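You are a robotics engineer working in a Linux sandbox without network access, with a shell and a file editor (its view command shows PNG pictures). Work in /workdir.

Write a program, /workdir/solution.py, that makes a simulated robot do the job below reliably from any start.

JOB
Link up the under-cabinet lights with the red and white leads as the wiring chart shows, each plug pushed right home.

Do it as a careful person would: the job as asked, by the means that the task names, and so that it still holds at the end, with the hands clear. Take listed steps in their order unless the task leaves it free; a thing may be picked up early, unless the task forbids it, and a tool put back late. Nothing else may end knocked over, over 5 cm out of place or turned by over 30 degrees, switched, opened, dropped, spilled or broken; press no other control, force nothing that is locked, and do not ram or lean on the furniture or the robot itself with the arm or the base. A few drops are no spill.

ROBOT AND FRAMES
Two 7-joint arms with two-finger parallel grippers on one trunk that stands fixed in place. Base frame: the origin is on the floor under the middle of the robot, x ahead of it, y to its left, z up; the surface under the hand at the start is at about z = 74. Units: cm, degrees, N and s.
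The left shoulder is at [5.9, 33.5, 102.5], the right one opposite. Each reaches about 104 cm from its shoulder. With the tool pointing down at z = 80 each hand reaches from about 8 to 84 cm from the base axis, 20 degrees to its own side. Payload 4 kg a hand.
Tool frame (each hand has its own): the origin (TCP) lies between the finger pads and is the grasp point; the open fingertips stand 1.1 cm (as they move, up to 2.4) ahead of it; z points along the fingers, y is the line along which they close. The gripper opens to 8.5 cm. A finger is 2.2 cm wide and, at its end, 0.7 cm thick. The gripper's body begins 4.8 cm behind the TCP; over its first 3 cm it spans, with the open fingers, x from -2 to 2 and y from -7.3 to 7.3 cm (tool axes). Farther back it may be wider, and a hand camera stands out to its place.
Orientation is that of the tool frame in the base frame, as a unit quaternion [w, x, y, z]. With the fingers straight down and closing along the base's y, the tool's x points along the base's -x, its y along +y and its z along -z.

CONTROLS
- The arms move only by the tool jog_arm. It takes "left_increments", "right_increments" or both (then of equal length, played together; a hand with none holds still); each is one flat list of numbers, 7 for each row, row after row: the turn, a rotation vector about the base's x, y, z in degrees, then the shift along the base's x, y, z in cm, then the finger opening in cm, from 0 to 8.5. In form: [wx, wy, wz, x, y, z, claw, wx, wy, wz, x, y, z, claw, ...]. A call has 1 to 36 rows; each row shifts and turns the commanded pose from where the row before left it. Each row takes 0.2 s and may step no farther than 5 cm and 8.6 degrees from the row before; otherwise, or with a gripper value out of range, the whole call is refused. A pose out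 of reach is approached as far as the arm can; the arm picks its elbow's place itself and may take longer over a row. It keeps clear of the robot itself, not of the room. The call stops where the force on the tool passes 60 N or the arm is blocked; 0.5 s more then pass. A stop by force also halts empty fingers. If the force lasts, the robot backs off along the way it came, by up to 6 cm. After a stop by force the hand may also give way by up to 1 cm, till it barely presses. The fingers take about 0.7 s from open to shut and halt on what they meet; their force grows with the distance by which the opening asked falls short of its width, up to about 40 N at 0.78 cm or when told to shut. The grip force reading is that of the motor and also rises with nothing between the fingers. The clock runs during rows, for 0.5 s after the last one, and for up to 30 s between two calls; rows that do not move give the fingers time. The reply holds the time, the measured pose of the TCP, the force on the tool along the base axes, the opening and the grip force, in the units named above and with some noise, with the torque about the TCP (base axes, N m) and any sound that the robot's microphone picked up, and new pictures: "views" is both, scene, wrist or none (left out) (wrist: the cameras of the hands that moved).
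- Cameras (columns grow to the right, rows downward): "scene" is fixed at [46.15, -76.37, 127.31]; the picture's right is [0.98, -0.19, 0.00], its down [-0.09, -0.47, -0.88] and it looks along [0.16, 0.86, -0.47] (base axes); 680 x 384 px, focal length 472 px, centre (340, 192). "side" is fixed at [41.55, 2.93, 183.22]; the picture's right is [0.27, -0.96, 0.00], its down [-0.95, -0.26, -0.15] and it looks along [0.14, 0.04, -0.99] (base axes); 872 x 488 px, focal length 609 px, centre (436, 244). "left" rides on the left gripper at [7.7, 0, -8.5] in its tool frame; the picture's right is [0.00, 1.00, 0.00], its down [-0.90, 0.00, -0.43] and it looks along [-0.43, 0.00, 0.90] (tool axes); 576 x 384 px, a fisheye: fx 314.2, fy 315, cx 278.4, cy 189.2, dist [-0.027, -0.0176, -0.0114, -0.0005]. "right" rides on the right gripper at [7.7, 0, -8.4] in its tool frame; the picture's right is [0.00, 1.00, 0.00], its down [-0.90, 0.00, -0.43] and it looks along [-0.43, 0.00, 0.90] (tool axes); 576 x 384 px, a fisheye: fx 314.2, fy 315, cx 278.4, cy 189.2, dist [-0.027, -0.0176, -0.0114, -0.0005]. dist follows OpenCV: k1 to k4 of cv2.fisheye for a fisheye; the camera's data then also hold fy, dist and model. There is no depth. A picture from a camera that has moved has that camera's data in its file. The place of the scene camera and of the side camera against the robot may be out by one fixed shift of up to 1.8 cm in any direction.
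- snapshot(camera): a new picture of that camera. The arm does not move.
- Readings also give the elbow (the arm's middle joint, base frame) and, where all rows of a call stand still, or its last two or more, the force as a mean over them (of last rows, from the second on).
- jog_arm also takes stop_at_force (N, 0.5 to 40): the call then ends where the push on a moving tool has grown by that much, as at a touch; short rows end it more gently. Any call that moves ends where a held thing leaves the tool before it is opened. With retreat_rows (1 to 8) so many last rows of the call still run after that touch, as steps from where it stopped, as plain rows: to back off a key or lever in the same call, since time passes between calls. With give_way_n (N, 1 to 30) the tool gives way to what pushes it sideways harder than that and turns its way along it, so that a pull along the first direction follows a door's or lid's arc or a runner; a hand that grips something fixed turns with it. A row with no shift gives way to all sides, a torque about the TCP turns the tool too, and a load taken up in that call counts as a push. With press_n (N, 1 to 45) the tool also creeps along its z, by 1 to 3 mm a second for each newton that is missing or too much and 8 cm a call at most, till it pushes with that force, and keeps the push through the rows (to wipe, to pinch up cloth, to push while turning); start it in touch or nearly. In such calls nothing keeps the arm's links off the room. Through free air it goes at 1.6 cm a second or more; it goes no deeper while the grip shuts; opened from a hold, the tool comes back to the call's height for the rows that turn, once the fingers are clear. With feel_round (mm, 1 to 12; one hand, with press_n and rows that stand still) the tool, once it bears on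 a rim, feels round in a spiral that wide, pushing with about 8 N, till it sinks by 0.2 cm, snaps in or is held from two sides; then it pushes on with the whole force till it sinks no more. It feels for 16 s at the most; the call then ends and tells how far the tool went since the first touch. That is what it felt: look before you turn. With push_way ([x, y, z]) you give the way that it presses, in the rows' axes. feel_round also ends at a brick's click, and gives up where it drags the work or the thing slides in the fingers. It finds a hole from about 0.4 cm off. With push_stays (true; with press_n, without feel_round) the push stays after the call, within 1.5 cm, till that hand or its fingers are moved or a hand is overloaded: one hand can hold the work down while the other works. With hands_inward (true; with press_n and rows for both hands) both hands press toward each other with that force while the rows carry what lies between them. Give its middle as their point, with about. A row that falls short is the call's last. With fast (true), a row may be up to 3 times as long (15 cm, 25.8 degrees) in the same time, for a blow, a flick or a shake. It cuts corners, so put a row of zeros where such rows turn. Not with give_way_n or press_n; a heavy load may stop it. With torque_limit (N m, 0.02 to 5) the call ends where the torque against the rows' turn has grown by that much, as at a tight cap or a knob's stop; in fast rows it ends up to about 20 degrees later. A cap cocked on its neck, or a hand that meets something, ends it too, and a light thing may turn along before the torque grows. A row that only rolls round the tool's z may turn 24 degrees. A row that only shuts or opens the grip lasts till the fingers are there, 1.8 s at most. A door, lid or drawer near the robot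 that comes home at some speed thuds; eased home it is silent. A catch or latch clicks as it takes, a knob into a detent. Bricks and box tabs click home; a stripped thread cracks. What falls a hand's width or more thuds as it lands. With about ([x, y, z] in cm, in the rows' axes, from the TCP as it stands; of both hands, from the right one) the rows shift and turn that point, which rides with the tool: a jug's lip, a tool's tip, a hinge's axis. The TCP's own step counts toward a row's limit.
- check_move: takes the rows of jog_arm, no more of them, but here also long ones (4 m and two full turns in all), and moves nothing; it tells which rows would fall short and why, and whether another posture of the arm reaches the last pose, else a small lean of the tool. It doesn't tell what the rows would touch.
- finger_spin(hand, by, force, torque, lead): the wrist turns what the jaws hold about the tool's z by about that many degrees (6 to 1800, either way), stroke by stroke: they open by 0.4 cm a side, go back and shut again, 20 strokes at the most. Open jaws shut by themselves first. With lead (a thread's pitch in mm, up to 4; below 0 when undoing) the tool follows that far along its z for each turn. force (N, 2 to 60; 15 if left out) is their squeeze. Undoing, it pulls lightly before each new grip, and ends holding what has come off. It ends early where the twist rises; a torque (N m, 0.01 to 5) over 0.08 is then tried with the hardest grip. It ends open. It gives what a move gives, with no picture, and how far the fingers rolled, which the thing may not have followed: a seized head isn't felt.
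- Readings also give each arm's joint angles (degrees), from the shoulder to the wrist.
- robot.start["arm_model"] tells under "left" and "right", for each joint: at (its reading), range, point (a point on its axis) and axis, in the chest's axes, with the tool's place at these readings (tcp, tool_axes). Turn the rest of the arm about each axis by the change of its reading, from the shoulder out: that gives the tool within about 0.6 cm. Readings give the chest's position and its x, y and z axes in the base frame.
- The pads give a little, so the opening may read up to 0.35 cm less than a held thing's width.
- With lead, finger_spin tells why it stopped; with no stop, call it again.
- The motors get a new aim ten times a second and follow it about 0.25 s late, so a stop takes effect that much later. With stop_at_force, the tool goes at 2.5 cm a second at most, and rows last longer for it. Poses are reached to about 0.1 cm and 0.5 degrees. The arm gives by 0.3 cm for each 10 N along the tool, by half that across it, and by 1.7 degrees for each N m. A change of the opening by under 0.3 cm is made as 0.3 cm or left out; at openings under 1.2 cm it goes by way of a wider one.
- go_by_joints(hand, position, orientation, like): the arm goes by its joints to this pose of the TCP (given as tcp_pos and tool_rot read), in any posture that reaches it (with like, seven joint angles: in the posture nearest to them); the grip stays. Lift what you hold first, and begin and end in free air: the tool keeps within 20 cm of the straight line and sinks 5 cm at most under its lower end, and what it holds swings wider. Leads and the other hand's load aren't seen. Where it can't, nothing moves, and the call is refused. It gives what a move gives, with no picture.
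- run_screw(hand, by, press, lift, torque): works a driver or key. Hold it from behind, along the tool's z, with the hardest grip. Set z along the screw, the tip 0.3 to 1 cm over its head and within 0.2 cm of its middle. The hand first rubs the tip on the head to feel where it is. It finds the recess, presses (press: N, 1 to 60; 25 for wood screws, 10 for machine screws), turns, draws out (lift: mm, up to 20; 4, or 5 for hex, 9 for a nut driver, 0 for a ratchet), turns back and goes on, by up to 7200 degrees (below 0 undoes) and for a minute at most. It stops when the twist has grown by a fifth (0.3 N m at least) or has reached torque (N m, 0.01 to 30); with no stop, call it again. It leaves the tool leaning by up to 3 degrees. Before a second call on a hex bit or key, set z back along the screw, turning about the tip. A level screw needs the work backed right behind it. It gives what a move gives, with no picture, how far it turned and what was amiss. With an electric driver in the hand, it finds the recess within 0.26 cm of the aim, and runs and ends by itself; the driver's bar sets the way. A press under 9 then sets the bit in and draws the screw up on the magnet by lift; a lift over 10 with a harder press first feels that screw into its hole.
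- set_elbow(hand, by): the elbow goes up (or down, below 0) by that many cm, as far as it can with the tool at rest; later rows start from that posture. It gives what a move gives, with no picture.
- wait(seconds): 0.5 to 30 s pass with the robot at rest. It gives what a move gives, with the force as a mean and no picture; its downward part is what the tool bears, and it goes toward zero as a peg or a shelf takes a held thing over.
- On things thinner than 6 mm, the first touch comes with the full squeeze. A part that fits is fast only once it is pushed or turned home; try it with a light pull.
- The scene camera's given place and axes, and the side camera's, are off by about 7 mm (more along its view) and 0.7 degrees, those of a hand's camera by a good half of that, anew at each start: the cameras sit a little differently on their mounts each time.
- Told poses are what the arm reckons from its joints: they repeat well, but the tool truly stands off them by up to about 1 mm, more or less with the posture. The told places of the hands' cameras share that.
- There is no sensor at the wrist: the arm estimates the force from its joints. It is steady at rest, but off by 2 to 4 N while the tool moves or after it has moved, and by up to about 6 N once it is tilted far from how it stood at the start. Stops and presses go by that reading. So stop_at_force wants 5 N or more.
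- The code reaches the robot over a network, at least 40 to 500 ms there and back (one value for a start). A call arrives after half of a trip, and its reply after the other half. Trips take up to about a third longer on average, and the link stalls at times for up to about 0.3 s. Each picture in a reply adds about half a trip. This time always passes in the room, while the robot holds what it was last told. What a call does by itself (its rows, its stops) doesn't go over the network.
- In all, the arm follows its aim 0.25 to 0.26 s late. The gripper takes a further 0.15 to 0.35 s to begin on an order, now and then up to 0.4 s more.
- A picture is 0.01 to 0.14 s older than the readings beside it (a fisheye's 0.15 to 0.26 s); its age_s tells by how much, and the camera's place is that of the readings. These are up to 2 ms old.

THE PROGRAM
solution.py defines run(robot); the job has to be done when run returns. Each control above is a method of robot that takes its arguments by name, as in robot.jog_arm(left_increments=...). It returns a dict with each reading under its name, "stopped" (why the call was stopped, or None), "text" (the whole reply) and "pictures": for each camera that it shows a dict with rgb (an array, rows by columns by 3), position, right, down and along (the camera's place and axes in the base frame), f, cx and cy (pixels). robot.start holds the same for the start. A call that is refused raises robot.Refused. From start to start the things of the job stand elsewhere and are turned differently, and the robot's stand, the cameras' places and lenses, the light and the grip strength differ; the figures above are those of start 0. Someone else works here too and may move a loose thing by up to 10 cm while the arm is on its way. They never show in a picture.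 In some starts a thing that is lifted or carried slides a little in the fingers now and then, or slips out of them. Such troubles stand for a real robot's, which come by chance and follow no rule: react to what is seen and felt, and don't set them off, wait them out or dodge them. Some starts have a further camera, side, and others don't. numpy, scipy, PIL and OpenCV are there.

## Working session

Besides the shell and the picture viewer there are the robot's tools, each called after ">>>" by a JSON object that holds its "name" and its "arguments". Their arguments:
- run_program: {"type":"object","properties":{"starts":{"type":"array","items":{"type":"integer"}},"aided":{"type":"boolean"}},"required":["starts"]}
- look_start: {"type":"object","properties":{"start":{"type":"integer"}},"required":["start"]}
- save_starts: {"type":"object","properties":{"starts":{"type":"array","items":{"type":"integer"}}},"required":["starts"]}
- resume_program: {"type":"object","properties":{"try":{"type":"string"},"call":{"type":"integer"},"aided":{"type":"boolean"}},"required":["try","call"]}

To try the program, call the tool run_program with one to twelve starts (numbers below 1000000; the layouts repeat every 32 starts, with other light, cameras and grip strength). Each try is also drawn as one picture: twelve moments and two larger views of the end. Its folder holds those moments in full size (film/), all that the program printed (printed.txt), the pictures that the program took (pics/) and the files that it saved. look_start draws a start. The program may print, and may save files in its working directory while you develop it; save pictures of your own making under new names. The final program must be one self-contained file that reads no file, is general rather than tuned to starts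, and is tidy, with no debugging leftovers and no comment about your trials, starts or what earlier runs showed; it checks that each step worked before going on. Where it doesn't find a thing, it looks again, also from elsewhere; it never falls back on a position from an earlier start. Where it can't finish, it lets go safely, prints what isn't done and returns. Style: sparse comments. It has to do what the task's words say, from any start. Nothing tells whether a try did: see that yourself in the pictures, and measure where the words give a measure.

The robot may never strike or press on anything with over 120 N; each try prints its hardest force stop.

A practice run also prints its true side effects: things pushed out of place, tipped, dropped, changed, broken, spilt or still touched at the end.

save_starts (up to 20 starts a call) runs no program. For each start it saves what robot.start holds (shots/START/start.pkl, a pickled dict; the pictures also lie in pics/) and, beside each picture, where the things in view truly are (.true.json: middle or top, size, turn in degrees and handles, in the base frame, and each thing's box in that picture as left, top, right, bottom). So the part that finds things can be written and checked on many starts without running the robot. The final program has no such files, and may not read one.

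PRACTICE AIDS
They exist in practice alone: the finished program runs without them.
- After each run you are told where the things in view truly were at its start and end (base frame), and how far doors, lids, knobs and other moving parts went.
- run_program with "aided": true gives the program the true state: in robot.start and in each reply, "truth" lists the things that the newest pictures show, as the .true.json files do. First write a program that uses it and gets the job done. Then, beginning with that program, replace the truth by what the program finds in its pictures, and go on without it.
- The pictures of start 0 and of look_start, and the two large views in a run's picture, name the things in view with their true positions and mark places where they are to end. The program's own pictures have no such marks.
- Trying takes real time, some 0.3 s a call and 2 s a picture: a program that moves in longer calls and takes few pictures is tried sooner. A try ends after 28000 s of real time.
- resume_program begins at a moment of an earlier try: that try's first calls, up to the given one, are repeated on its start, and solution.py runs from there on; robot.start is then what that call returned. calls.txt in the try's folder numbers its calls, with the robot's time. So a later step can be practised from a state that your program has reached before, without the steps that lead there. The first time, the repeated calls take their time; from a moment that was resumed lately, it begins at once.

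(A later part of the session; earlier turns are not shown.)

```bash
cd /workdir && cat src/h_job.py
```

```text
CAMERA = np.array([7.7, 0.0, -8.5])
# Camera stations for a survey: distance before the batten, height over the table, tilt.
STATIONS = ((30.0, 26.0, -8.0), (20.0, 25.0, -8.0), (10.0, 23.0, -6.0))
SAG = 0.1
MOST_STEPS = 60


class Job:
    def __init__(self, robot):
        self.arms = {hand: Arm(robot, hand) for hand in SIDE}
        self.batten, self.sight, self.table = None, None, TABLE_GUESS
        self.loose, self.seated = [], {}
        self.surveys, self.checked = 0, False

    # Getting about

    def route(self, arm, goal):
        safe = self.table + 11.0
        up = [shifted(p, (safe - p[2]) * UP) if p[2] < safe - 0.5 else None for p in (arm.aim, goal)]
        return [p for p in (*up, goal) if p is not None]

    def travel(self, arm, goal, **how):
        """Go over the leads to a pose. If a cord has caught on the fingers, give it slack, shake it off and go on."""
        for _ in range(3):
            start = shifted(arm.aim, max(self.table + 11 - arm.aim[2], 0) * UP)
            arrived = arm.go(*self.route(arm, goal), **how)
            if not arm.reply['stopped']:
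                break
            log('UNHOOK')
            slack = pose(self.batten.at(7, self.batten.offset(start[:3]), 7) if self.batten else start[:3])
            arm.go(*(pose(slack[:3], yaw * SIDE[arm.hand], 0, roll) for yaw, roll in ((0, 20), (60, 0), (0, -20), (0, 0))), claw=OPEN)
        return arrived

    def park(self, arm):
        if not arm.parked:
            self.travel(arm, pose([50, 45 * SIDE[arm.hand], self.table + 21]))
            arm.parked = True

    def use(self, hand):
        self.park(self.arms['left' if hand == 'right' else 'right'])
        return self.arms[hand]

    # Looking

    def find_batten(self):
        for x, y, z in ((55, 22, 22), (50, 30, 28), (58, 16, 25)):
            views = []
            for hand, arm in self.arms.items():
                self.travel(arm, pose([x, y * SIDE[hand], self.table + z]), claw=OPEN, look=True)
                views.append(arm.view())
            guesses = guess_batten(views)
            views = [view for hand in SIDE for view in self.socket_views(hand, guesses[0])] if guesses else []
            for guess in guesses:
                batten, mounts, counts = calibrate(views, guess)
                log('batten', batten.middle, batten.yaw, counts)
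                if min(counts.values()) >= 18:
                    self.batten, self.table = batten, batten.table
                    for hand, arm in self.arms.items():
                        arm.mount = mounts[hand]
                    return True
        return False

    def socket_views(self, hand, batten):
        arm, side = self.use(hand), SIDE[hand]
        for back, aside, up, yaw, tilt, roll in ((7, 0, 4, 0, 15, 0), (9, 0, 7, 35, 15, 0), (9, 0, 7, -20, 15, 0),
                                                 (4, 0, 8, 0, -5, 0), (9, 0, 7, 0, 30, 0), (9, -3, 8, 0, 15, 20),
                                                 (9, 3, 8, 0, 15, -20)):
            arm.go(pose(batten.at(back, 2 + 18 * side + aside, up), batten.yaw + side * yaw, tilt, roll), look=True)
            yield arm.view()

    def station(self, arm, back, along, height, tilt):
        """The pose that puts the camera there, turned outward and then drawn back until it is in easy reach."""
        for k in range(20):
            yaw = self.batten.yaw + SIDE[arm.hand] * min(10 * k, 80)
            camera = self.batten.at(back + 1.5 * max(k - 8, 0), along, height - SOCKET_HEIGHT)
            at = pose(camera - tool(yaw, tilt) @ CAMERA, yaw, tilt)
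            if arm.ease(at) > 1.8:
                break
        return at

    def look(self, stations):
        """Take a picture from each station: distance before the batten, along it, height over the table, tilt."""
        sides = [self.batten.at(back, along)[1] for back, along, _, _ in stations]
        main = 'left' if np.mean(sides) > 0 else 'right'
        self.sight, outlines = None, []
        for hand in sorted(SIDE, key=lambda hand: hand == main):
            arm = self.arms[hand]
            own = [self.station(arm, *s) for s, y in zip(stations, sides) if (SIDE[main] * y > -9) == (hand == main)]
            if own and length(own[0][:2] - arm.aim[:2]) > length(own[-1][:2] - arm.aim[:2]):
                own.reverse()
            for goal in own:
                self.travel(self.use(hand), goal, claw=OPEN, step=4.9, look=True)
                outlines.append(arm.outline(self.batten))
        self.sight = Sight(outlines, self.batten)
        log('SIGHT', len(outlines), snapshot(self))

    def survey(self, low=-44, high=44):
        """Look over a stretch of the table, from other places each time, and note the plugs; returns the doubtful ones."""
        self.surveys += 1
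        spots = np.linspace(low - 11, high + 11, max(int((high - low + 22) / 5.0) + 1, 8))
        limits = np.array([-58, 58]) - self.batten.middle[1]
        stations = itertools.islice(itertools.cycle(STATIONS), self.surveys % 3, None)
        self.look([(back, along, *rest) for along, (back, *rest) in zip(np.clip(spots, *limits), stations)])
        return self.note(self.batten.at(32, low - 6), self.batten.at(0.5, high + 6))

    def inspect(self, plug):
        """Look closely at one plug; whether it was found again."""
        gap, along = self.batten.gap(plug.centre), self.batten.offset(plug.centre)
        stations = []
        for back, aside in ((2, -13), (12, -3), (3, 0), (-4, 5), (2, 13)):
            back = max(back, 8.5 - gap)
            stations.append((gap + back, along + aside, 22, max(np.degrees(np.arctan2(back, 22)) - 15, -15)))
        self.look(stations)
        self.note(self.batten.at(gap + 5, along - 6), self.batten.at(max(gap - 6, 0.5), along + 6))
        return plug in self.loose and plug.fresh

    def note(self, corner, opposite):
        """Bring the lists of plugs up to date with those now seen between two corners; returns the doubtful ones."""
        for plug in [plug for plug in self.seated.values() if self.sight.lacks(plug)]:
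            log('UNSEATED', plug.socket)
            self.unseat(plug)
        low, high = np.minimum(corner, opposite), np.maximum(corner, opposite)
        low[2], high[2] = self.table + 0.65, self.table + 6.5
        old, doubts = self.loose, self.sight.plugs(low, high, self.seated.values())
        found = [plug for plug, doubt in doubts.items() if doubt < 0.36 or any(plug.apart(was) < 0.8 for was in old)]
        gone = [self.sight.lacks(plug) for plug in old]
        costs = np.full((len(old), len(found)), 1e3)
        for (i, was), (j, now) in itertools.product(enumerate(old), enumerate(found)):
            if was.colour == now.colour and (gone[i] or was.apart(now) < 3):
                costs[i, j] = np.sqrt(was.apart(now) + 0.5)
        matches = {i: j for i, j in zip(*linear_sum_assignment(costs)) if costs[i, j] < 1e3}
        self.loose = [plug for j, plug in enumerate(found) if j not in matches.values()]
        for i, plug in enumerate(old):
            plug.fresh = i in matches
            if plug.fresh:
                plug.put(found[matches[i]].centre, found[matches[i]].axes)
            if plug.fresh or not (gone[i] or any(other.distance(plug.centre) < 0.3 for other in found)):
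                self.loose.append(plug)
        log('found', [(p.colour[0], *np.round([*p.centre[:2], p.centre[2] - self.table, p.yaw, p.cost], 2).tolist()) for p in sorted(found, key=lambda p: -p.centre[1])], 'gone', sum(gone), 'loose', len(self.loose), 'TALLY' if not self.tally() else '', 'doubtful', [(*np.round(p.centre[:2], 1).tolist(), round(float(d), 2)) for p, d in doubts.items() if p not in found])
        return [plug for plug in doubts if plug not in found]

    def seat(self, plug, name):
        home = seated_plug(self.batten, name)
        plug.put(home.centre, home.axes, sure=True)
        plug.socket, self.seated[name] = name, plug
        self.loose.remove(plug)

    def unseat(self, plug):
        self.loose.append(self.seated.pop(plug.socket))
        plug.socket, plug.fault, plug.presses = None, None, 0

    def waiting(self):
        """The plugs that are in while the socket at the other end of their link is empty."""
        return [plug for name, plug in self.seated.items() if OTHER_END[name] not in self.seated]

    def missing(self, colour):
        known = [plug.colour for plug in (*self.loose, *self.seated.values())]
        return list(COLOUR.values()).count(colour) - known.count(colour)

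    def tally(self):
        return not self.missing('red') and not self.missing('white')

    def pair(self, colour):
        ends = [plug for plug in self.loose + self.waiting() if plug.colour == colour]
        pair_up(ends, self.sight, self.loose)
        log('pairs', [(*np.round(p.centre[:2], 1).tolist(), ends.index(p.mate) if p.mate in ends else None, round(float(min(p.trust, 99)))) for p in ends])

    def take_stock(self):
        self.survey()
        for plug in self.survey() if not self.tally() else ():
            if self.missing(plug.colour) > 0:
                self.loose.append(plug)
        for colour in ('red', 'white'):
            self.pair(colour)

    def follow(self, colour):
        """Look over all unfinished leads of a colour and trace their cords."""
        alongs = [self.batten.offset(plug.centre) for plug in self.loose + self.waiting() if plug.colour == colour]
        self.survey(min(alongs), max(alongs))
        if self.tally():
            self.pair(colour)
        else:
            self.take_stock()

    def review(self):
        """With every socket filled: whether each plug is home and each cord leads where the chart says."""
        self.look([(5, along, 23, -12) for along in np.arange(-42, 43, 6)])
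        log('OUT', np.array([self.sight.stands_out(self.seated[name]) for name in SOCKETS]))
        for plug in list(self.seated.values()):
            if self.sight.lacks(plug):
                self.unseat(plug)
            elif self.sight.stands_out(plug) > (0.17 if plug.presses < 2 else 0.4):
                plug.fault = 'out'
        if self.loose:
            self.take_stock()
        if not self.complete():
            return False
        self.survey()
        for colour in ('red', 'white'):
            pair_up([plug for plug in self.seated.values() if plug.colour == colour], self.sight, [])
        log('WIRING', [(a, self.seated[a].mate.socket, round(float(min(self.seated[a].trust, 99)))) for _, a, b in CHART if a in self.seated and self.seated[a].mate])
        for _, first, second in CHART if self.complete() else ():
            plug = self.seated[second]
            plug.fault = 'stray' if plug.mate.socket != first and plug.trust > 8 else None
        return self.complete()

    def complete(self):
        return len(self.seated) == len(SOCKETS) and not any(plug.fault for plug in self.seated.values())

    # Handling

    def take(self, grip, plug=None):
        """Come down and shut. With a plug: only if it still lies there, and whether it is held, with nothing else."""
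        arm = self.use(grip.arm.hand)
        log('TAKE', arm.hand, grip.at, 'open', grip.opening, 'cost', grip.cost, 'lean', grip.lean, 'flip', grip.flip, 'slide' if grip.slide is not None else '')
        if not self.travel(arm, grip.above(), claw=grip.opening, look=True):
            return False
        if plug is not None:
            plug.misses += 1
            if not Sight([arm.outline(self.batten)], self.batten).shows(plug):
                log('NOT THERE')
                return False
        arm.go(grip.above(5.5), still=0)
        arm.go(grip.at, step=0.5, still=1, stop_at_force=10)
        if length(arm.pose[:3] - grip.at[:3]) < 0.3:
            arm.go(claw=SHUT, still=5, loaded=True)
            if plug is None or self.holds(arm) and (arm.width < PLUG_WIDTH + 0.22 or grip.cost < 0.6):
                return True
            arm.go(claw=grip.opening, still=3, loaded=True)
        log('MISSED')
        arm.go(grip.above(), step=2)
        return False

    def pick_up(self, grip, plug):
        """Take a loose plug and draw its barrel out from under any cord that lies over it."""
        if not self.take(grip, plug):
            return False
        # A plug that rests on an edge is held across its corners, and its middle is as much higher as it is wider.
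        grip.offset += max(self.table + grip.arm.width / 2 - plug.centre[2], 0) * UP @ grip.arm.axes
        if grip.slide is not None:
            grip.arm.go(shifted(grip.arm.aim, grip.slide), step=0.4, stop_at_force=10)
        return True

    def holds(self, arm):
        return PLUG_WIDTH - 0.22 < arm.width < 1.5 * PLUG_WIDTH

    def let_go(self, arm, opening=2.3):
        arm.go(claw=opening, still=4, loaded=True)
        arm.go(shifted(arm.aim, -2 * arm.axes[:, 2]), step=1, still=0, loaded=True)
        arm.go(shifted(arm.aim, -5 * arm.axes[:, 2]), step=2.5, still=2)

    def carry(self, grip, start, goal):
        """The way over the plugs that are in and over their cords."""
        height = self.table + 9.0 + min(0.12 * length(goal[:2] - start[:2]), 3.0) - grip.offset[2] + 2.2
        out, back = (max(gap - self.batten.gap(p[:3]), 0) * self.batten.into for gap, p in ((6, start), (5.5, goal)))
        return [shifted(start, 1.5 * UP - out), shifted(start, (height - start[2]) * UP - out),
                shifted(goal, (height - goal[2]) * UP - back)]

    def before(self, grip, name, back):
        return grip.holding(self.batten.at(PLUG_LENGTH / 2 + back, SOCKETS[name], SAG), self.batten.yaw)

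    def short_of_home(self, grip):
        return self.batten.gap(grip.held()) - PLUG_LENGTH / 2

    def push(self, grip, force):
        """Push the held plug straight in, up to a force, and ease off; whether it snapped home."""
        arm, into = grip.arm, self.batten.into
        if not self.holds(arm):
            return False
        arm.heard('snap')
        reach = self.short_of_home(grip) + 0.09 * force
        arm.go(shifted(arm.aim, reach * into), step=0.15, still=2, loaded=True, stop_at_force=force)
        if not arm.reply['stopped']:
            arm.go(shifted(arm.aim, ((arm.pose - arm.aim)[:3] @ into - 0.1) * into), step=0.5, still=2, loaded=True)
        log('pushed', force, self.short_of_home(grip))
        return arm.heard('snap')

    def feel(self, grip):
        """Feel round for the hole, then set the plug straight again; whether it snapped home."""
        arm = grip.arm
        arm.go(still=2, loaded=True, press_n=11, feel_round=7, push_way=[float(value) for value in self.batten.into])
        log('FELT', self.short_of_home(grip))
        barrel = grip.held() + 2 * heading(arm.pose[3])
        arm.go(grip.holding(barrel - 2.05 * self.batten.into, self.batten.yaw), step=0.2, loaded=True)
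        return arm.heard('snap')

    def plug_in(self, grip, name):
        """From just before a socket, push the held plug right home; whether it snapped in."""
        grip.arm.go(self.before(grip, name, 1.4), step=0.3, still=2)
        snapped = self.push(grip, 18)
        if not snapped and self.holds(grip.arm) and self.short_of_home(grip) > 0.7:
            snapped = self.feel(grip)
        return self.push(grip, 30) or snapped or self.push(grip, 40)

    def insert(self, grip, name):
        """Carry the held plug to a socket, unless it snags or slips on the way, and plug it in."""
        arm, ready = grip.arm, self.before(grip, name, 1.8)
        arrived = arm.go(*self.carry(grip, arm.aim, ready), ready, step=1.5, stop_at_force=12)
        log('SNAG' if not arrived else 'carried')
        return arrived and self.holds(arm) and self.plug_in(grip, name)

    def take_seated(self, plug):
        """Grip a plug that is in a socket, squarely; the grip, or None."""
        self.inspect(plug)
        if plug.socket is None:
            return None
        standing = Plug(plug.colour, plug.centre - np.clip(self.sight.stands_out(plug), 0, 1) * plug.way, plug.axes)
        grips = plug_grips(standing, self.sight, [other for other in self.seated.values() if other is not plug], self.arms.values())
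        square = [g for g in grips if abs(wrap(g.at[3] - plug.yaw)) < 1 and abs((g.at[:3] - plug.centre) @ self.batten.along) < 0.1]
        grip = self.first_in_reach(square, lambda grip: [shifted(grip.at, 2.2 * self.batten.into)])
        return grip if grip is not None and self.take(grip, standing) else None

    def redo(self, plug):
        """Push a plug that was tugged at or stands out right home; lay it down if it won't go or doesn't belong there."""
        log('REDO', plug.socket, plug.fault)
        fault, plug.fault = plug.fault, None
        plug.presses += fault == 'out'
        grip = self.take_seated(plug)
        if grip is None:
            return
        home = fault != 'stray' and (self.push(grip, 25) or fault == 'tugged')
        if not home:
            grip.arm.go(shifted(grip.arm.aim, -3 * self.batten.into), step=0.2, loaded=True)
            home = not self.holds(grip.arm) or fault == 'out' and self.plug_in(grip, plug.socket)
        if home:
            self.let_go(grip.arm)
        else:
            self.unseat(plug)
            self.put_down(grip, plug, plug.centre - 7 * plug.way)

    def free_spots(self, plug, wish):
        """Places on the table for a plug, the best first: clear of other things and near the wished one."""
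        backs, alongs = np.meshgrid(np.arange(7, 25.1, 1.5), np.arange(-42, 42.1, 1.5))
        spots = self.batten.at(backs.reshape(-1, 1), alongs.reshape(-1, 1), PLUG_WIDTH / 2 - SOCKET_HEIGHT)
        things = [other.spine for other in self.loose if other is not plug]
        things += [other.cord for other in self.loose if other.cord is not None and plug not in (other, other.mate)]
        for name, other in self.seated.items():
            end = self.seated.get(OTHER_END[name])
            things.append(likely_cord(other, end) if end else other.tail - np.arange(14)[:, None] * other.way)
        room = cKDTree(np.concatenate(things + [[self.batten.middle]])[:, :2]).query(spots[:, :2])[0]
        costs = 0.12 * length((spots - wish)[:, :2]) + np.maximum(5.5 - room, 0) ** 2 / 4 + 9 * (np.abs(spots[:, 1]) > 48)
        if plug.mate is not None:
            costs += np.maximum(length(spots - plug.mate.centre) - 26, 0)
        return spots[np.argsort(costs)]

    def put_down(self, grip, plug, wish):
        arm = grip.arm
        if self.holds(arm) and self.batten.gap(grip.held()) < 3.5:
            arm.go(shifted(arm.aim, -2 * self.batten.into), step=0.3, loaded=True)
        if self.holds(arm):
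            goals = (grip.holding(spot, self.batten.yaw) for spot in self.free_spots(plug, wish)[:150:3])
            goals = (goal for goal in goals if arm.ease(goal) > 1 and arm.reaches(*self.carry(grip, arm.aim, goal), goal))
            goal = next(goals, grip.at if self.batten.gap(grip.at[:3]) > 4 else shifted(grip.at, -8 * self.batten.into - 3 * UP))
            log('PUT', goal)
            arm.go(*self.carry(grip, arm.aim, goal), shifted(goal, 2.5 * UP), step=1.5, stop_at_force=20)
            arm.go(shifted(arm.aim, (goal[2] - arm.aim[2]) * UP), step=0.4, stop_at_force=6)
        if self.holds(arm):
            plug.put(grip.held(), turn('z', arm.pose[3] - grip.flip), sure=True)
        log('DROPPED' if not self.holds(arm) else 'down')
        self.let_go(arm, 3.0)

    def nudge(self, plug, grips):
        """Take a plug and slide it into the clear, without lifting it against the cords above it."""
        plug.nudges += 1
        shift = clear_shift(plug, self.sight)
        slide = lambda grip: [shifted(grip.at, 0.3 * UP), shifted(grip.at, shift + 0.3 * UP), shifted(grip.at, shift)]
        grip = self.first_in_reach(grips, slide)
        log('NUDGE', plug.centre, shift, grip and grip.cost)
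        if grip is not None and self.take(grip, plug):
            grip.arm.go(*slide(grip), step=0.4, stop_at_force=9)
            plug.put(grip.held(), plug.axes, sure=True)
            self.let_go(grip.arm, 2.6)

    def drag(self, plug, trails):
        """Move a plug into the clear by its own cord: along the table, or the next time lifted."""
        plug.drags, plug.misses = plug.drags + 1, 0
        way = heading(plug.yaw)
        shifts = (self.free_spots(plug, plug.centre - 5 * way) - plug.centre) * [1, 1, 0]
        fitting = (length(shifts) > 3.5) & (-shifts @ way > 0.45 * length(shifts))
        shift = shifts[fitting][0] if fitting.any() else -4 * way

        def pull(grip):
            end = plug.centre + shift * (1 + trails[grip] / length(shift))
            if plug.mate.socket:
                out = end - plug.mate.tail
                end = plug.mate.tail + out * min((CORD_LENGTH - trails[grip] - 2) / length(out), 1)
            goal = grip.holding(np.r_[end[:2], self.table + 0.8], np.degrees(np.arctan2(-shift[1], -shift[0])))
            goal[3] = grip.at[3] + np.clip(wrap(goal[3] - grip.at[3]), -30, 30)
            lift = 0.8 if plug.drags % 2 else min(trails[grip] + 1, 9)
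            back = shifted(grip.at, lift * UP - 2.5 * heading(grip.at[3] - grip.flip))
            return [shifted(grip.at, 0.6 * UP), back, shifted(goal, max(lift, 2) * UP - 0.4 * lift * shift / length(shift)), goal]

        grip = self.first_in_reach(trails, pull)
        log('DRAG', plug.centre, shift, grip and grip.cost, trails.get(grip))
        if grip is not None and self.take(grip):
            grip.arm.go(*pull(grip), step=0.5, stop_at_force=10)
            self.let_go(grip.arm, 2.0)
            plug.put(plug.centre + shift, plug.axes, sure=True)

    def free(self, plug, grips):
        """Get a crowded plug clear, by its body or by its cord, whichever is easier to get at and less tried."""
        by_body = min((grip.cost for grip in grips), default=np.inf) + plug.nudges
        if by_body > 1.2:
            self.follow(plug.colour)
            if plug not in self.loose:
                return
            cords = [other.cord for other in self.loose if other.cord is not None and plug not in (other, other.mate)]
            trails = {} if plug.cord is None else cord_grips(plug, self.sight, cords, self.seated.values(), self.arms.values())
            by_cord = min((grip.cost for grip in trails), default=np.inf) + plug.drags + 0.8
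            log('by body', by_body, 'by cord', by_cord)
            if by_cord <= by_body:
                return self.drag(plug, trails)
        self.nudge(plug, grips)

    def first_in_reach(self, grips, beyond):
        """The best of these grips for which the arm can do the taking and the moves that follow."""
        ranks = {}
        for grip in grips:
            ease = min(grip.arm.ease(at) for at in (grip.at, *beyond(grip)))
            if ease > 0.5:
                ranks[grip] = grip.cost + 0.2 * grip.arm.parked + 0.15 * max(2.5 - ease, 0)
        asked = set()
        for grip in sorted(ranks, key=ranks.get):
            kind = grip.arm, round(grip.at[3]), grip.lean
            if kind not in asked and len(asked) < 24:
                asked.add(kind)
                arm = self.use(grip.arm.hand)
                if arm.reaches(*self.route(arm, grip.above()), grip.at, *beyond(grip)):
                    return grip
        return None

    def connect(self, plug, name):
        """One go at getting a plug into a socket; where that can't be done at once, move it to a better place."""
        grips = plug_grips(plug, self.sight, self.seated.values(), self.arms.values()) if plug.misses < 2 else []
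        log('CONNECT', name, plug.centre, plug.yaw, np.degrees(plug.way[2]), 'best', min((g.cost for g in grips), default=None), 'covered' if grips and grips[0].covered else '')
        clear = [grip for grip in grips if grip.cost + 2 * grip.covered < 1.2 + 0.5 * max(plug.nudges + plug.drags - 2, 0)]
        to_socket = lambda grip: [*self.carry(grip, grip.at, self.before(grip, name, 1.8)), self.before(grip, name, -1.5)]
        direct = self.first_in_reach([grip for grip in clear if not grip.flip], to_socket)
        grip = direct or self.first_in_reach(clear, lambda grip: [])
        if grip is None:
            self.free(plug, grips)
        elif self.pick_up(grip, plug):
            if direct and self.insert(grip, name):
                self.let_go(grip.arm)
                self.seat(plug, name)
                log('SEATED', name, True)
                return
            wish, side = self.batten.at(13, SOCKETS[name]), SIDE[grip.arm.hand]
            wish[1] = side * max(side * wish[1], -6)
            self.put_down(grip, plug, plug.centre - 3 * plug.way if direct else wish)

    def step(self):
        log('STEP', save(self))
        if any(arm.tugged for arm in self.arms.values()):
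            log('TUGGED')
            for plug in self.seated.values():
                plug.fault = plug.fault or 'tugged'
        for arm in self.arms.values():
            arm.tugged = False
        amiss = [plug for plug in self.seated.values() if plug.fault and (plug.fault != 'tugged' or not self.loose)]
        if amiss:
            self.redo(amiss[0])
            return
        if self.complete():
            self.checked = self.review()
            return
        if self.waiting():
            self.follow(self.waiting()[0].colour)
        if self.waiting():
            plug, name = self.waiting()[0].mate, OTHER_END[self.waiting()[0].socket]
        else:
            plug, name = next_lead(self.loose, self.seated, self.batten)
        if plug in self.loose and self.inspect(plug):
            self.connect(plug, name)
        else:
            self.take_stock()

    def work(self):
        self.take_stock()
        for _ in range(MOST_STEPS):
            if not self.checked:
                self.step()

    def withdraw(self):
        for arm in self.arms.values():
            if arm.claw == SHUT:
                self.let_go(arm)
            self.park(arm)


def run(robot):
    job = Job(robot)
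    try:
        if job.find_batten():
            job.work()
    except robot.Refused as refusal:
        print('A move was refused:', refusal)
    job.withdraw()
    amiss = [name for name in SOCKETS if name not in job.seated or job.seated[name].fault]
    if job.checked:
        print('All seven leads are plugged in as the chart shows.')
    else:
        print('Not done: ' + ('the right plug is not home in ' + ', '.join(amiss) if amiss else 'the last check of the plugs'))
```

```bash
cd /workdir && cat src/a_base.py src/e_arm.py src/f_grasp.py
```

```text
"""Wire up the under-cabinet lights: find the batten and the leads with the hand cameras, then plug in each lead."""
import functools
import itertools

import cv2
import numpy as np
from scipy import ndimage
from scipy.optimize import least_squares, linear_sum_assignment
from scipy.spatial import cKDTree
from scipy.spatial.transform import Rotation

# Sockets from left to right, with their distance along the batten from its middle (cm).
SOCKETS = {
    'driver OUT': 33.95, 'sensor IN': 28.25, 'sensor OUT': 24.65, 'dimmer IN': 19.45, 'dimmer OUT': 15.85,
    'light A': 9.25, 'light B': 1.25, 'splitter 1': -5.15, 'splitter 2': -8.75, 'splitter IN': -12.35,
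    'splitter 3': -15.95, 'splitter 4': -19.55, 'light C': -25.95, 'light D': -33.95,
}
SOCKET_HEIGHT = 4.1
LABEL_HEIGHT, LABEL_WIDTH, LABEL_PROUD = 1.6, 2.8, 0.35
TABLE_GUESS = 74.0

UP = np.array([0.0, 0.0, 1.0])
DOWN = np.diag([-1.0, 1.0, -1.0])
SIDE = {'left': 1, 'right': -1}


def turn(axis, degrees):
    return Rotation.from_euler(axis, degrees, degrees=True).as_matrix()


def tool(yaw, tilt=0.0, roll=0.0):
    """Fingers down, leaning forward by tilt, with the camera behind them as seen along yaw."""
    return turn('z', yaw) @ turn('x', roll) @ turn('y', -tilt) @ DOWN


def heading(yaw):
    return np.array([np.cos(np.radians(yaw)), np.sin(np.radians(yaw)), 0.0])


def wrap(degrees):
    return (degrees + 180.0) % 360.0 - 180.0


def length(v):
    return np.linalg.norm(v, axis=-1)


class View:
    """A fisheye picture of a hand camera; mount is the correction of its told place."""

    def __init__(self, picture, hand, mount):
        self.rgb = np.ascontiguousarray(picture['rgb'])
        self.hand = hand
        self.size = np.array(self.rgb.shape[1::-1])
        self.focal = np.array([picture['f'], picture.get('fy', picture['f'])])
        self.centre = np.array([picture['cx'], picture['cy']])
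        self.dist = np.array(picture.get('dist', np.zeros(4)))
        u, _, v = np.linalg.svd(np.array([picture['right'], picture['down'], picture['along']], float))
        self.told = np.array(picture['position'], float), u @ v
        self.remount(mount)

    def remount(self, mount):
        place, axes = self.told
        self.axes = Rotation.from_rotvec(mount[:3]).as_matrix() @ axes
        self.place = place + mount[3:] @ axes

    def bend(self, angle):
        a2, k = angle * angle, self.dist
        return angle * (1 + a2 * (k[0] + a2 * (k[1] + a2 * (k[2] + a2 * k[3]))))

    def project(self, points):
        q = (np.asarray(points, float) - self.place) @ self.axes.T
        r = np.hypot(q[..., 0], q[..., 1]) + 1e-9
        angle = np.arctan2(r, q[..., 2])
        radius = np.where(angle < 1.15, self.bend(angle), 9.0)
        return q[..., :2] * (radius / r)[..., None] * self.focal + self.centre

    def ray(self, pixels):
        a = (np.asarray(pixels, float) - self.centre) / self.focal
        r = length(a) + 1e-9
        angles = np.linspace(0, 1.25, 1000)
        angle = np.interp(r, self.bend(angles), angles)
        return np.concatenate([a * (np.sin(angle) / r)[..., None], np.cos(angle)[..., None]], -1) @ self.axes

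    def inside(self, pixels, margin=2):
        within = ((pixels > margin) & (pixels < self.size - 1 - margin)).all(-1)
        return within & (length((pixels - self.centre) / self.focal) < 0.97)


def sample(image, pixels):
    """Bilinear look-up at an array of pixel positions of any shape."""
    flat = np.asarray(pixels, np.float32).reshape(-1, 2)
    count = len(flat)
    flat = np.concatenate([flat, np.zeros((-count % 512 or 512, 2), np.float32)]).reshape(-1, 512, 2)
    values = cv2.remap(image, flat, None, cv2.INTER_LINEAR, borderMode=cv2.BORDER_CONSTANT)
    return values.reshape((-1,) + image.shape[2:])[:count].reshape(np.shape(pixels)[:-1] + image.shape[2:])


def peak(before, at, after):
    return 0.5 * (before - after) / min(before - 2 * at + after, -1e-9)




OPEN, SHUT = 8.5, 0.0


def pose(point, yaw=0.0, tilt=0.0, roll=0.0):
    return np.r_[point, yaw, tilt, roll]


def shifted(start, shift):
    return start + np.r_[shift, 0, 0, 0]


def own_yaw(hand, yaw):
    """The same heading within the wrist's range, which lies mostly to the hand's own side."""
    return wrap(yaw - 70 * SIDE[hand]) + 70 * SIDE[hand]


class Arm:
    """Poses are x, y, z, yaw, tilt, roll; aim is the commanded one, from which the next increments count."""

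    def __init__(self, robot, hand):
        self.robot, self.hand = robot, hand
        self.mount, self.claw, self.parked, self.tugged, self.sounds = np.zeros(6), OPEN, False, False, ''
        model = robot.start['arm_model'][hand]
        shoulder, elbow, wrist = np.array(model['point'])[1::2]
        self.shoulder = robot.start['chest position'] + shoulder @ np.array(robot.start['chest axes'])
        self.span, self.hand_length = length(elbow - shoulder) + length(wrist - elbow), length(wrist - model['tcp'])
        self.read(robot.start)
        self.aim = self.pose

    def read(self, reply):
        self.reply = reply
        w, x, y, z = reply[self.hand + '_tool_rot']
        self.axes = Rotation.from_quat([x, y, z, w]).as_matrix()
        yaw, roll, tilt = Rotation.from_matrix(self.axes @ DOWN).as_euler('ZXY', degrees=True)
        self.pose = pose(reply[self.hand + '_tcp_pos'], own_yaw(self.hand, yaw), -tilt, roll)
        self.width = reply[self.hand + '_gripper_width']
        self.force = np.array(reply[self.hand + '_ft_force'])

    def rows(self, poses, step, swing):
        rows, last = [], self.aim
        for goal in poses:
            count = int(max(length(goal[:3] - last[:3]) / step, np.abs(goal[3:] - last[3:]).sum() / swing)) + 1
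            for here in np.linspace(last, goal, count + 1)[1:]:
                spin = Rotation.from_matrix(tool(*here[3:]) @ tool(*last[3:]).T).as_rotvec(degrees=True)
                rows.append([*spin, *(here[:3] - last[:3]), self.claw])
                last = here
        return rows

    def flat(self, rows):
        return {self.hand + '_increments': [float(value) for row in rows for value in row]}

    def ease(self, at):
        """Roughly how many cm a pose lies within reach, by the stretch of the arm and the turn of the wrist."""
        out = at[:3] - self.hand_length * tool(*at[3:])[:, 2] - self.shoulder
        slack, side = self.span - length(out), SIDE[self.hand]
        least_yaw = side * np.degrees(np.arctan2(out[1], out[0])) - 11 * np.sqrt(max(slack, 0))
        return min(slack, (side * at[3] - least_yaw) / 6 + 0.5, (205 - side * at[3]) / 6)

    def reaches(self, *poses):
        try:
            return 'every row is in reach' in self.robot.check_move(**self.flat(self.rows(poses, 25, 45)))['text']
        except self.robot.Refused:
            return False

    def go(self, *poses, claw=None, step=4.0, still=1, look=False, loaded=False, **how):
        """Move through the poses; False if the move was stopped or fell short."""
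        self.claw = self.claw if claw is None else claw
        self.parked = False
        rows = self.rows(poses, step, 7.5) + [[0] * 6 + [self.claw]] * (4 if look else still)
        while rows:
            now, rows = rows[:36], rows[36:]
            self.read(self.robot.jog_arm(**self.flat(now), views='wrist' if look else 'none', **how))
            self.sounds += ''.join(line for line in self.reply['text'].splitlines() if line.startswith('heard'))
            if self.reply['stopped']:
                break
        goal = poses[-1] if poses else self.aim
        off = max(length(self.pose[:3] - goal[:3]), 0.15 * np.abs(self.pose[3:] - goal[3:]).max())
        log(self.hand, 'go', goal, 'off', self.pose - goal, 'F', self.force, 'w', self.width, how or '', [l[:110] for l in self.reply['text'].splitlines() if not l.startswith(('left_', 'right_', 'chest', 'time', 'left joints', 'right joints', 'Pictures', 'stops so'))] or '')
        self.tugged |= not loaded and bool(self.reply['stopped'] or length(self.force) > 9)
        lost = self.reply['stopped'] or 'press_n' in how or (not loaded and off > (0.06 if look or still > 1 else 0.3))
        self.aim = self.pose if lost else goal
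        return not self.reply['stopped'] and off < 0.5

    def view(self):
        picture = self.reply['pictures'].get(self.hand) or self.robot.snapshot(camera=self.hand)['pictures'][self.hand]
        return View(picture, self.hand, self.mount)

    def outline(self, batten):
        return Outline(self.view(), batten, self.pose[:3], self.axes, self.width)

    def heard(self, sound):
        """Whether this sound came since it was last asked for."""
        came, self.sounds = sound in self.sounds, self.sounds.replace(sound, '')
        return came


VOXEL = 0.15


def within_gripper(points, at, opening, margin=0.0, inner=0.0):
    """Which points the gripper meets as it comes down to a pose and shuts to an inner half width."""
    x, y, z = ((points - at[:3]) @ tool(*at[3:])).T
    rise = fingertip(opening) - z
    wide = opening / 2 + np.interp(rise, [0.6, 0.7, 3.8, 4.2, 10], [0.7, 1.35, 1.35, 3.1, 5.6])
    deep = np.interp(rise, [3.7, 4.1, 11, 12], [1.1, 2.0, 2.0, 5.0])
    fingers = (rise > -margin) & (np.abs(x) < deep + margin) & (np.abs(y) < wide + margin) & ((np.abs(y) > inner) | (rise > 6))
    return fingers | ((rise > 8) & (x > 0) & (x < 10.5) & (np.abs(y) < 3))


def fixtures(batten, seated, near):
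    """Points on the batten, the chart behind it and the plugs that are in, around a place."""
    along = (near - batten.middle) @ batten.along + np.arange(-14, 14, 0.3)
    profile = [(LABEL_PROUD, up) for up in np.arange(-4, -1, 0.5)] + [(0, up) for up in np.arange(-1, 1.4, 0.4)]
    profile += [(-back, 1.3) for back in np.arange(0.5, 8, 0.5)] + [(-9, up) for up in np.arange(0, 26, 1.0)]
    points = [batten.at(back, along[:, None], up) for back, up in profile]
    body = box_points((-3.0, -0.65, -0.65), (1.3, 0.65, 0.65), (12, 4, 3))
    return np.concatenate(points + [plug.centre + body @ plug.axes.T for plug in seated])


class Grip:
    """A way to take something: offset is where it then sits in the tool frame, level when the tool's tilt is lean.

    slide draws a barrel out from under a cord; covered means that a cord overhead would come between the fingers.
    """

    def __init__(self, arm, at, opening, cost, point, lean=0, flip=0, slide=None, covered=False):
        self.arm, self.opening, self.cost, self.lean, self.flip = arm, opening, cost, lean, flip
        self.slide, self.covered = slide, covered
        self.at = pose(at[:3], own_yaw(arm.hand, at[3]), at[4])
        self.offset = (point - at[:3]) @ tool(*at[3:]) * [1, 0, 1]

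    def above(self, height=7.0):
        return shifted(self.at, -height * tool(*self.at[3:])[:, 2])

    def holding(self, point, yaw):
        """The pose that puts what is held at a point, heading along yaw."""
        yaw = own_yaw(self.arm.hand, yaw + self.flip)
        return pose(point - tool(yaw, self.lean) @ self.offset, yaw, self.lean)

    def held(self):
        return self.arm.pose[:3] + self.arm.axes @ self.offset


def solid_near(sight, centre, radius, depth=0.03):
    table = sight.batten.table
    spans = (np.arange(c - radius, c + radius, VOXEL) for c in centre[:2])
    grid = np.stack(np.meshgrid(*spans, np.arange(table + 0.15, max(table + 7, centre[2] + 3), VOXEL)), -1)
    return sight.solid(grid.reshape(-1, 3), depth)


def crowding(points, at, opening, inner):
    """The volume that the fingers would meet, and a little for what they would pass closely."""
    close = points[within_gripper(points, at, opening, 0.3, inner)]
    return VOXEL ** 3 * (within_gripper(close, at, opening, 0.0, inner).sum() + 0.1 * len(close))


def plug_grips(plug, sight, seated, arms):
    """Ways to take a plug by its sides, with a cost that is over 1 where something lies in the way."""
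    table, pitch = sight.batten.table, np.degrees(np.arcsin(plug.way[2]))
    fixed = fixtures(sight.batten, seated, plug.centre)
    others = solid_near(sight, plug.centre, 5.0)
    ahead, beside, over = ((others - plug.centre) @ turn('z', plug.yaw)).T
    foreign = (plug.distance(others) > 0.3) & (np.abs(beside) > 0.9)
    hooked = (foreign & (np.abs(ahead - 2) < 1) & (np.abs(beside) < 1.6) & (over > 0.05)).sum() > 3
    slide = 0.2 * UP - 2.4 * heading(plug.yaw) if hooked and sight.batten.gap(plug.tail - 2.4 * plug.way) > 2 else None
    overhead = (np.abs(ahead) < 3) & (np.abs(beside) < 0.9) & (over > np.where(np.abs(ahead) < 1.5, 2.4, 1.4))
    covered = VOXEL ** 3 * overhead.sum() > 0.3
    others, grips = others[foreign], []
    for flip, skew, lean, (clear, ignored), (back, aside, play) in itertools.product(
            (0, 180), (0, -12, 12, -24, 24), (7, 0, 15, 24), ((0.2, 0.25), (0.42, 0.78)),
            ((0.3, 0, 0.65), (0.3, 0, 0.35), (0.3, 0.25, 0.55), (0.3, -0.25, 0.55), (0.9, 0, 0.35), (0.0, 0, 0.35))):
        tilt = lean + (-pitch if flip else pitch)
        opening = PLUG_WIDTH / np.cos(np.radians(skew)) + 2.2 * np.tan(np.radians(abs(skew))) + 2 * play
        tip = plug.centre - back * plug.way + aside * heading(plug.yaw + 90)
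        tip[2] = max(tip[2] - 0.35, table + clear + 1.1 * abs(np.sin(np.radians(tilt))))
        axes = tool(plug.yaw + flip + skew, tilt)
        at = pose(tip - fingertip(PLUG_WIDTH) * axes[:, 2], plug.yaw + flip + skew, tilt)
        if abs(tilt) > 40 or within_gripper(fixed, at, opening, 0.2).any():
            continue
        cost = 12 * crowding(others[others[:, 2] > table + ignored], at, opening, 0.0)
        cost += 0.008 * (abs(skew) + abs(lean - 7)) + 0.0005 * abs(skew) * lean
        cost += 0.1 * (0.65 - play) + 0.15 * abs(back - 0.3) + 0.03 * (clear > 0.3)
        grips += [Grip(arm, at, opening, cost, plug.centre, lean, flip, slide, covered) for arm in arms]
    return grips


def clear_shift(plug, sight):
    """A short shift along the table that takes a plug out from among the things round it."""
    others = solid_near(sight, plug.centre, 9.5)
    ahead, beside, over = ((others - plug.centre) @ turn('z', plug.yaw)).T
    foreign = (np.abs(beside) > 0.9) | (np.abs(ahead) > 4.5) | (over > np.where(np.abs(ahead) < 1.5, 2.4, 1.4))
    ahead, beside, low = ahead[foreign], beside[foreign], over[foreign] < 0.7
    costs = {}
    for forward, aside in itertools.product(np.arange(-6, 2.1, 0.5), np.arange(-6, 6.1, 0.5)):
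        shift = turn('z', plug.yaw) @ [forward, aside, 0]
        if length(shift) > 2.4 and 4.5 < sight.batten.gap(plug.centre + shift) < 26:
            near = lambda part, room: (np.abs(ahead - part * forward) < room) & (np.abs(beside - part * aside) < room)
            met = near(1, 2.4).sum() + 0.3 * near(1, 3.2).sum() + (low & near(0.5, 1.6)).sum()
            costs[tuple(shift)] = VOXEL ** 3 * met + 0.06 * length(shift)
    return np.array(min(costs, key=costs.get, default=-4 * sight.batten.into))


def cord_grips(plug, sight, cords, seated, arms):
    """Ways to pinch a plug's own cord, each with the length of cord between the fingers and the plug's centre."""
    table, grips = sight.batten.table, {}
    cords = np.concatenate([np.empty((0, 3)), *cords])
    for index in range(2, min(len(plug.cord) - 3, 44), 2):
        point, way = plug.cord[index], plug.cord[index - 2] - plug.cord[index + 2]
        if sight.batten.gap(point) > 29 or abs(way[2]) > 0.6 * length(way):
            continue
        others, fixed = solid_near(sight, point, 3.3), fixtures(sight.batten, seated, point)
        own = np.concatenate([np.linspace(a, b, 4) for a, b in zip(plug.cord, plug.cord[1:index + 10])])
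        others = others[cKDTree(own * [1, 1, 0.6]).query(others * [1, 1, 0.6])[0] > 0.42]
        for flip, skew, opening in itertools.product((0, 180), (0, -20, 20), (2.0, 1.5)):
            yaw = np.degrees(np.arctan2(way[1], way[0])) + flip + skew
            at = pose([*point[:2], max(point[2] - 0.4, table + 0.05) + fingertip(0)], yaw)
            if within_gripper(fixed, at, opening, 0.2).any():
                continue
            cost = 12 * crowding(others, at, opening, -1.0) + 0.5 * within_gripper(cords, at, opening, 0.1, -1.0).sum()
            cost += 0.03 * index + 0.01 * abs(skew) + 0.2 * (2.0 - opening)
            grips.update({Grip(arm, at, opening, cost, point, flip=flip): index * CORD_STEP + 2.3 for arm in arms})
    return grips
```

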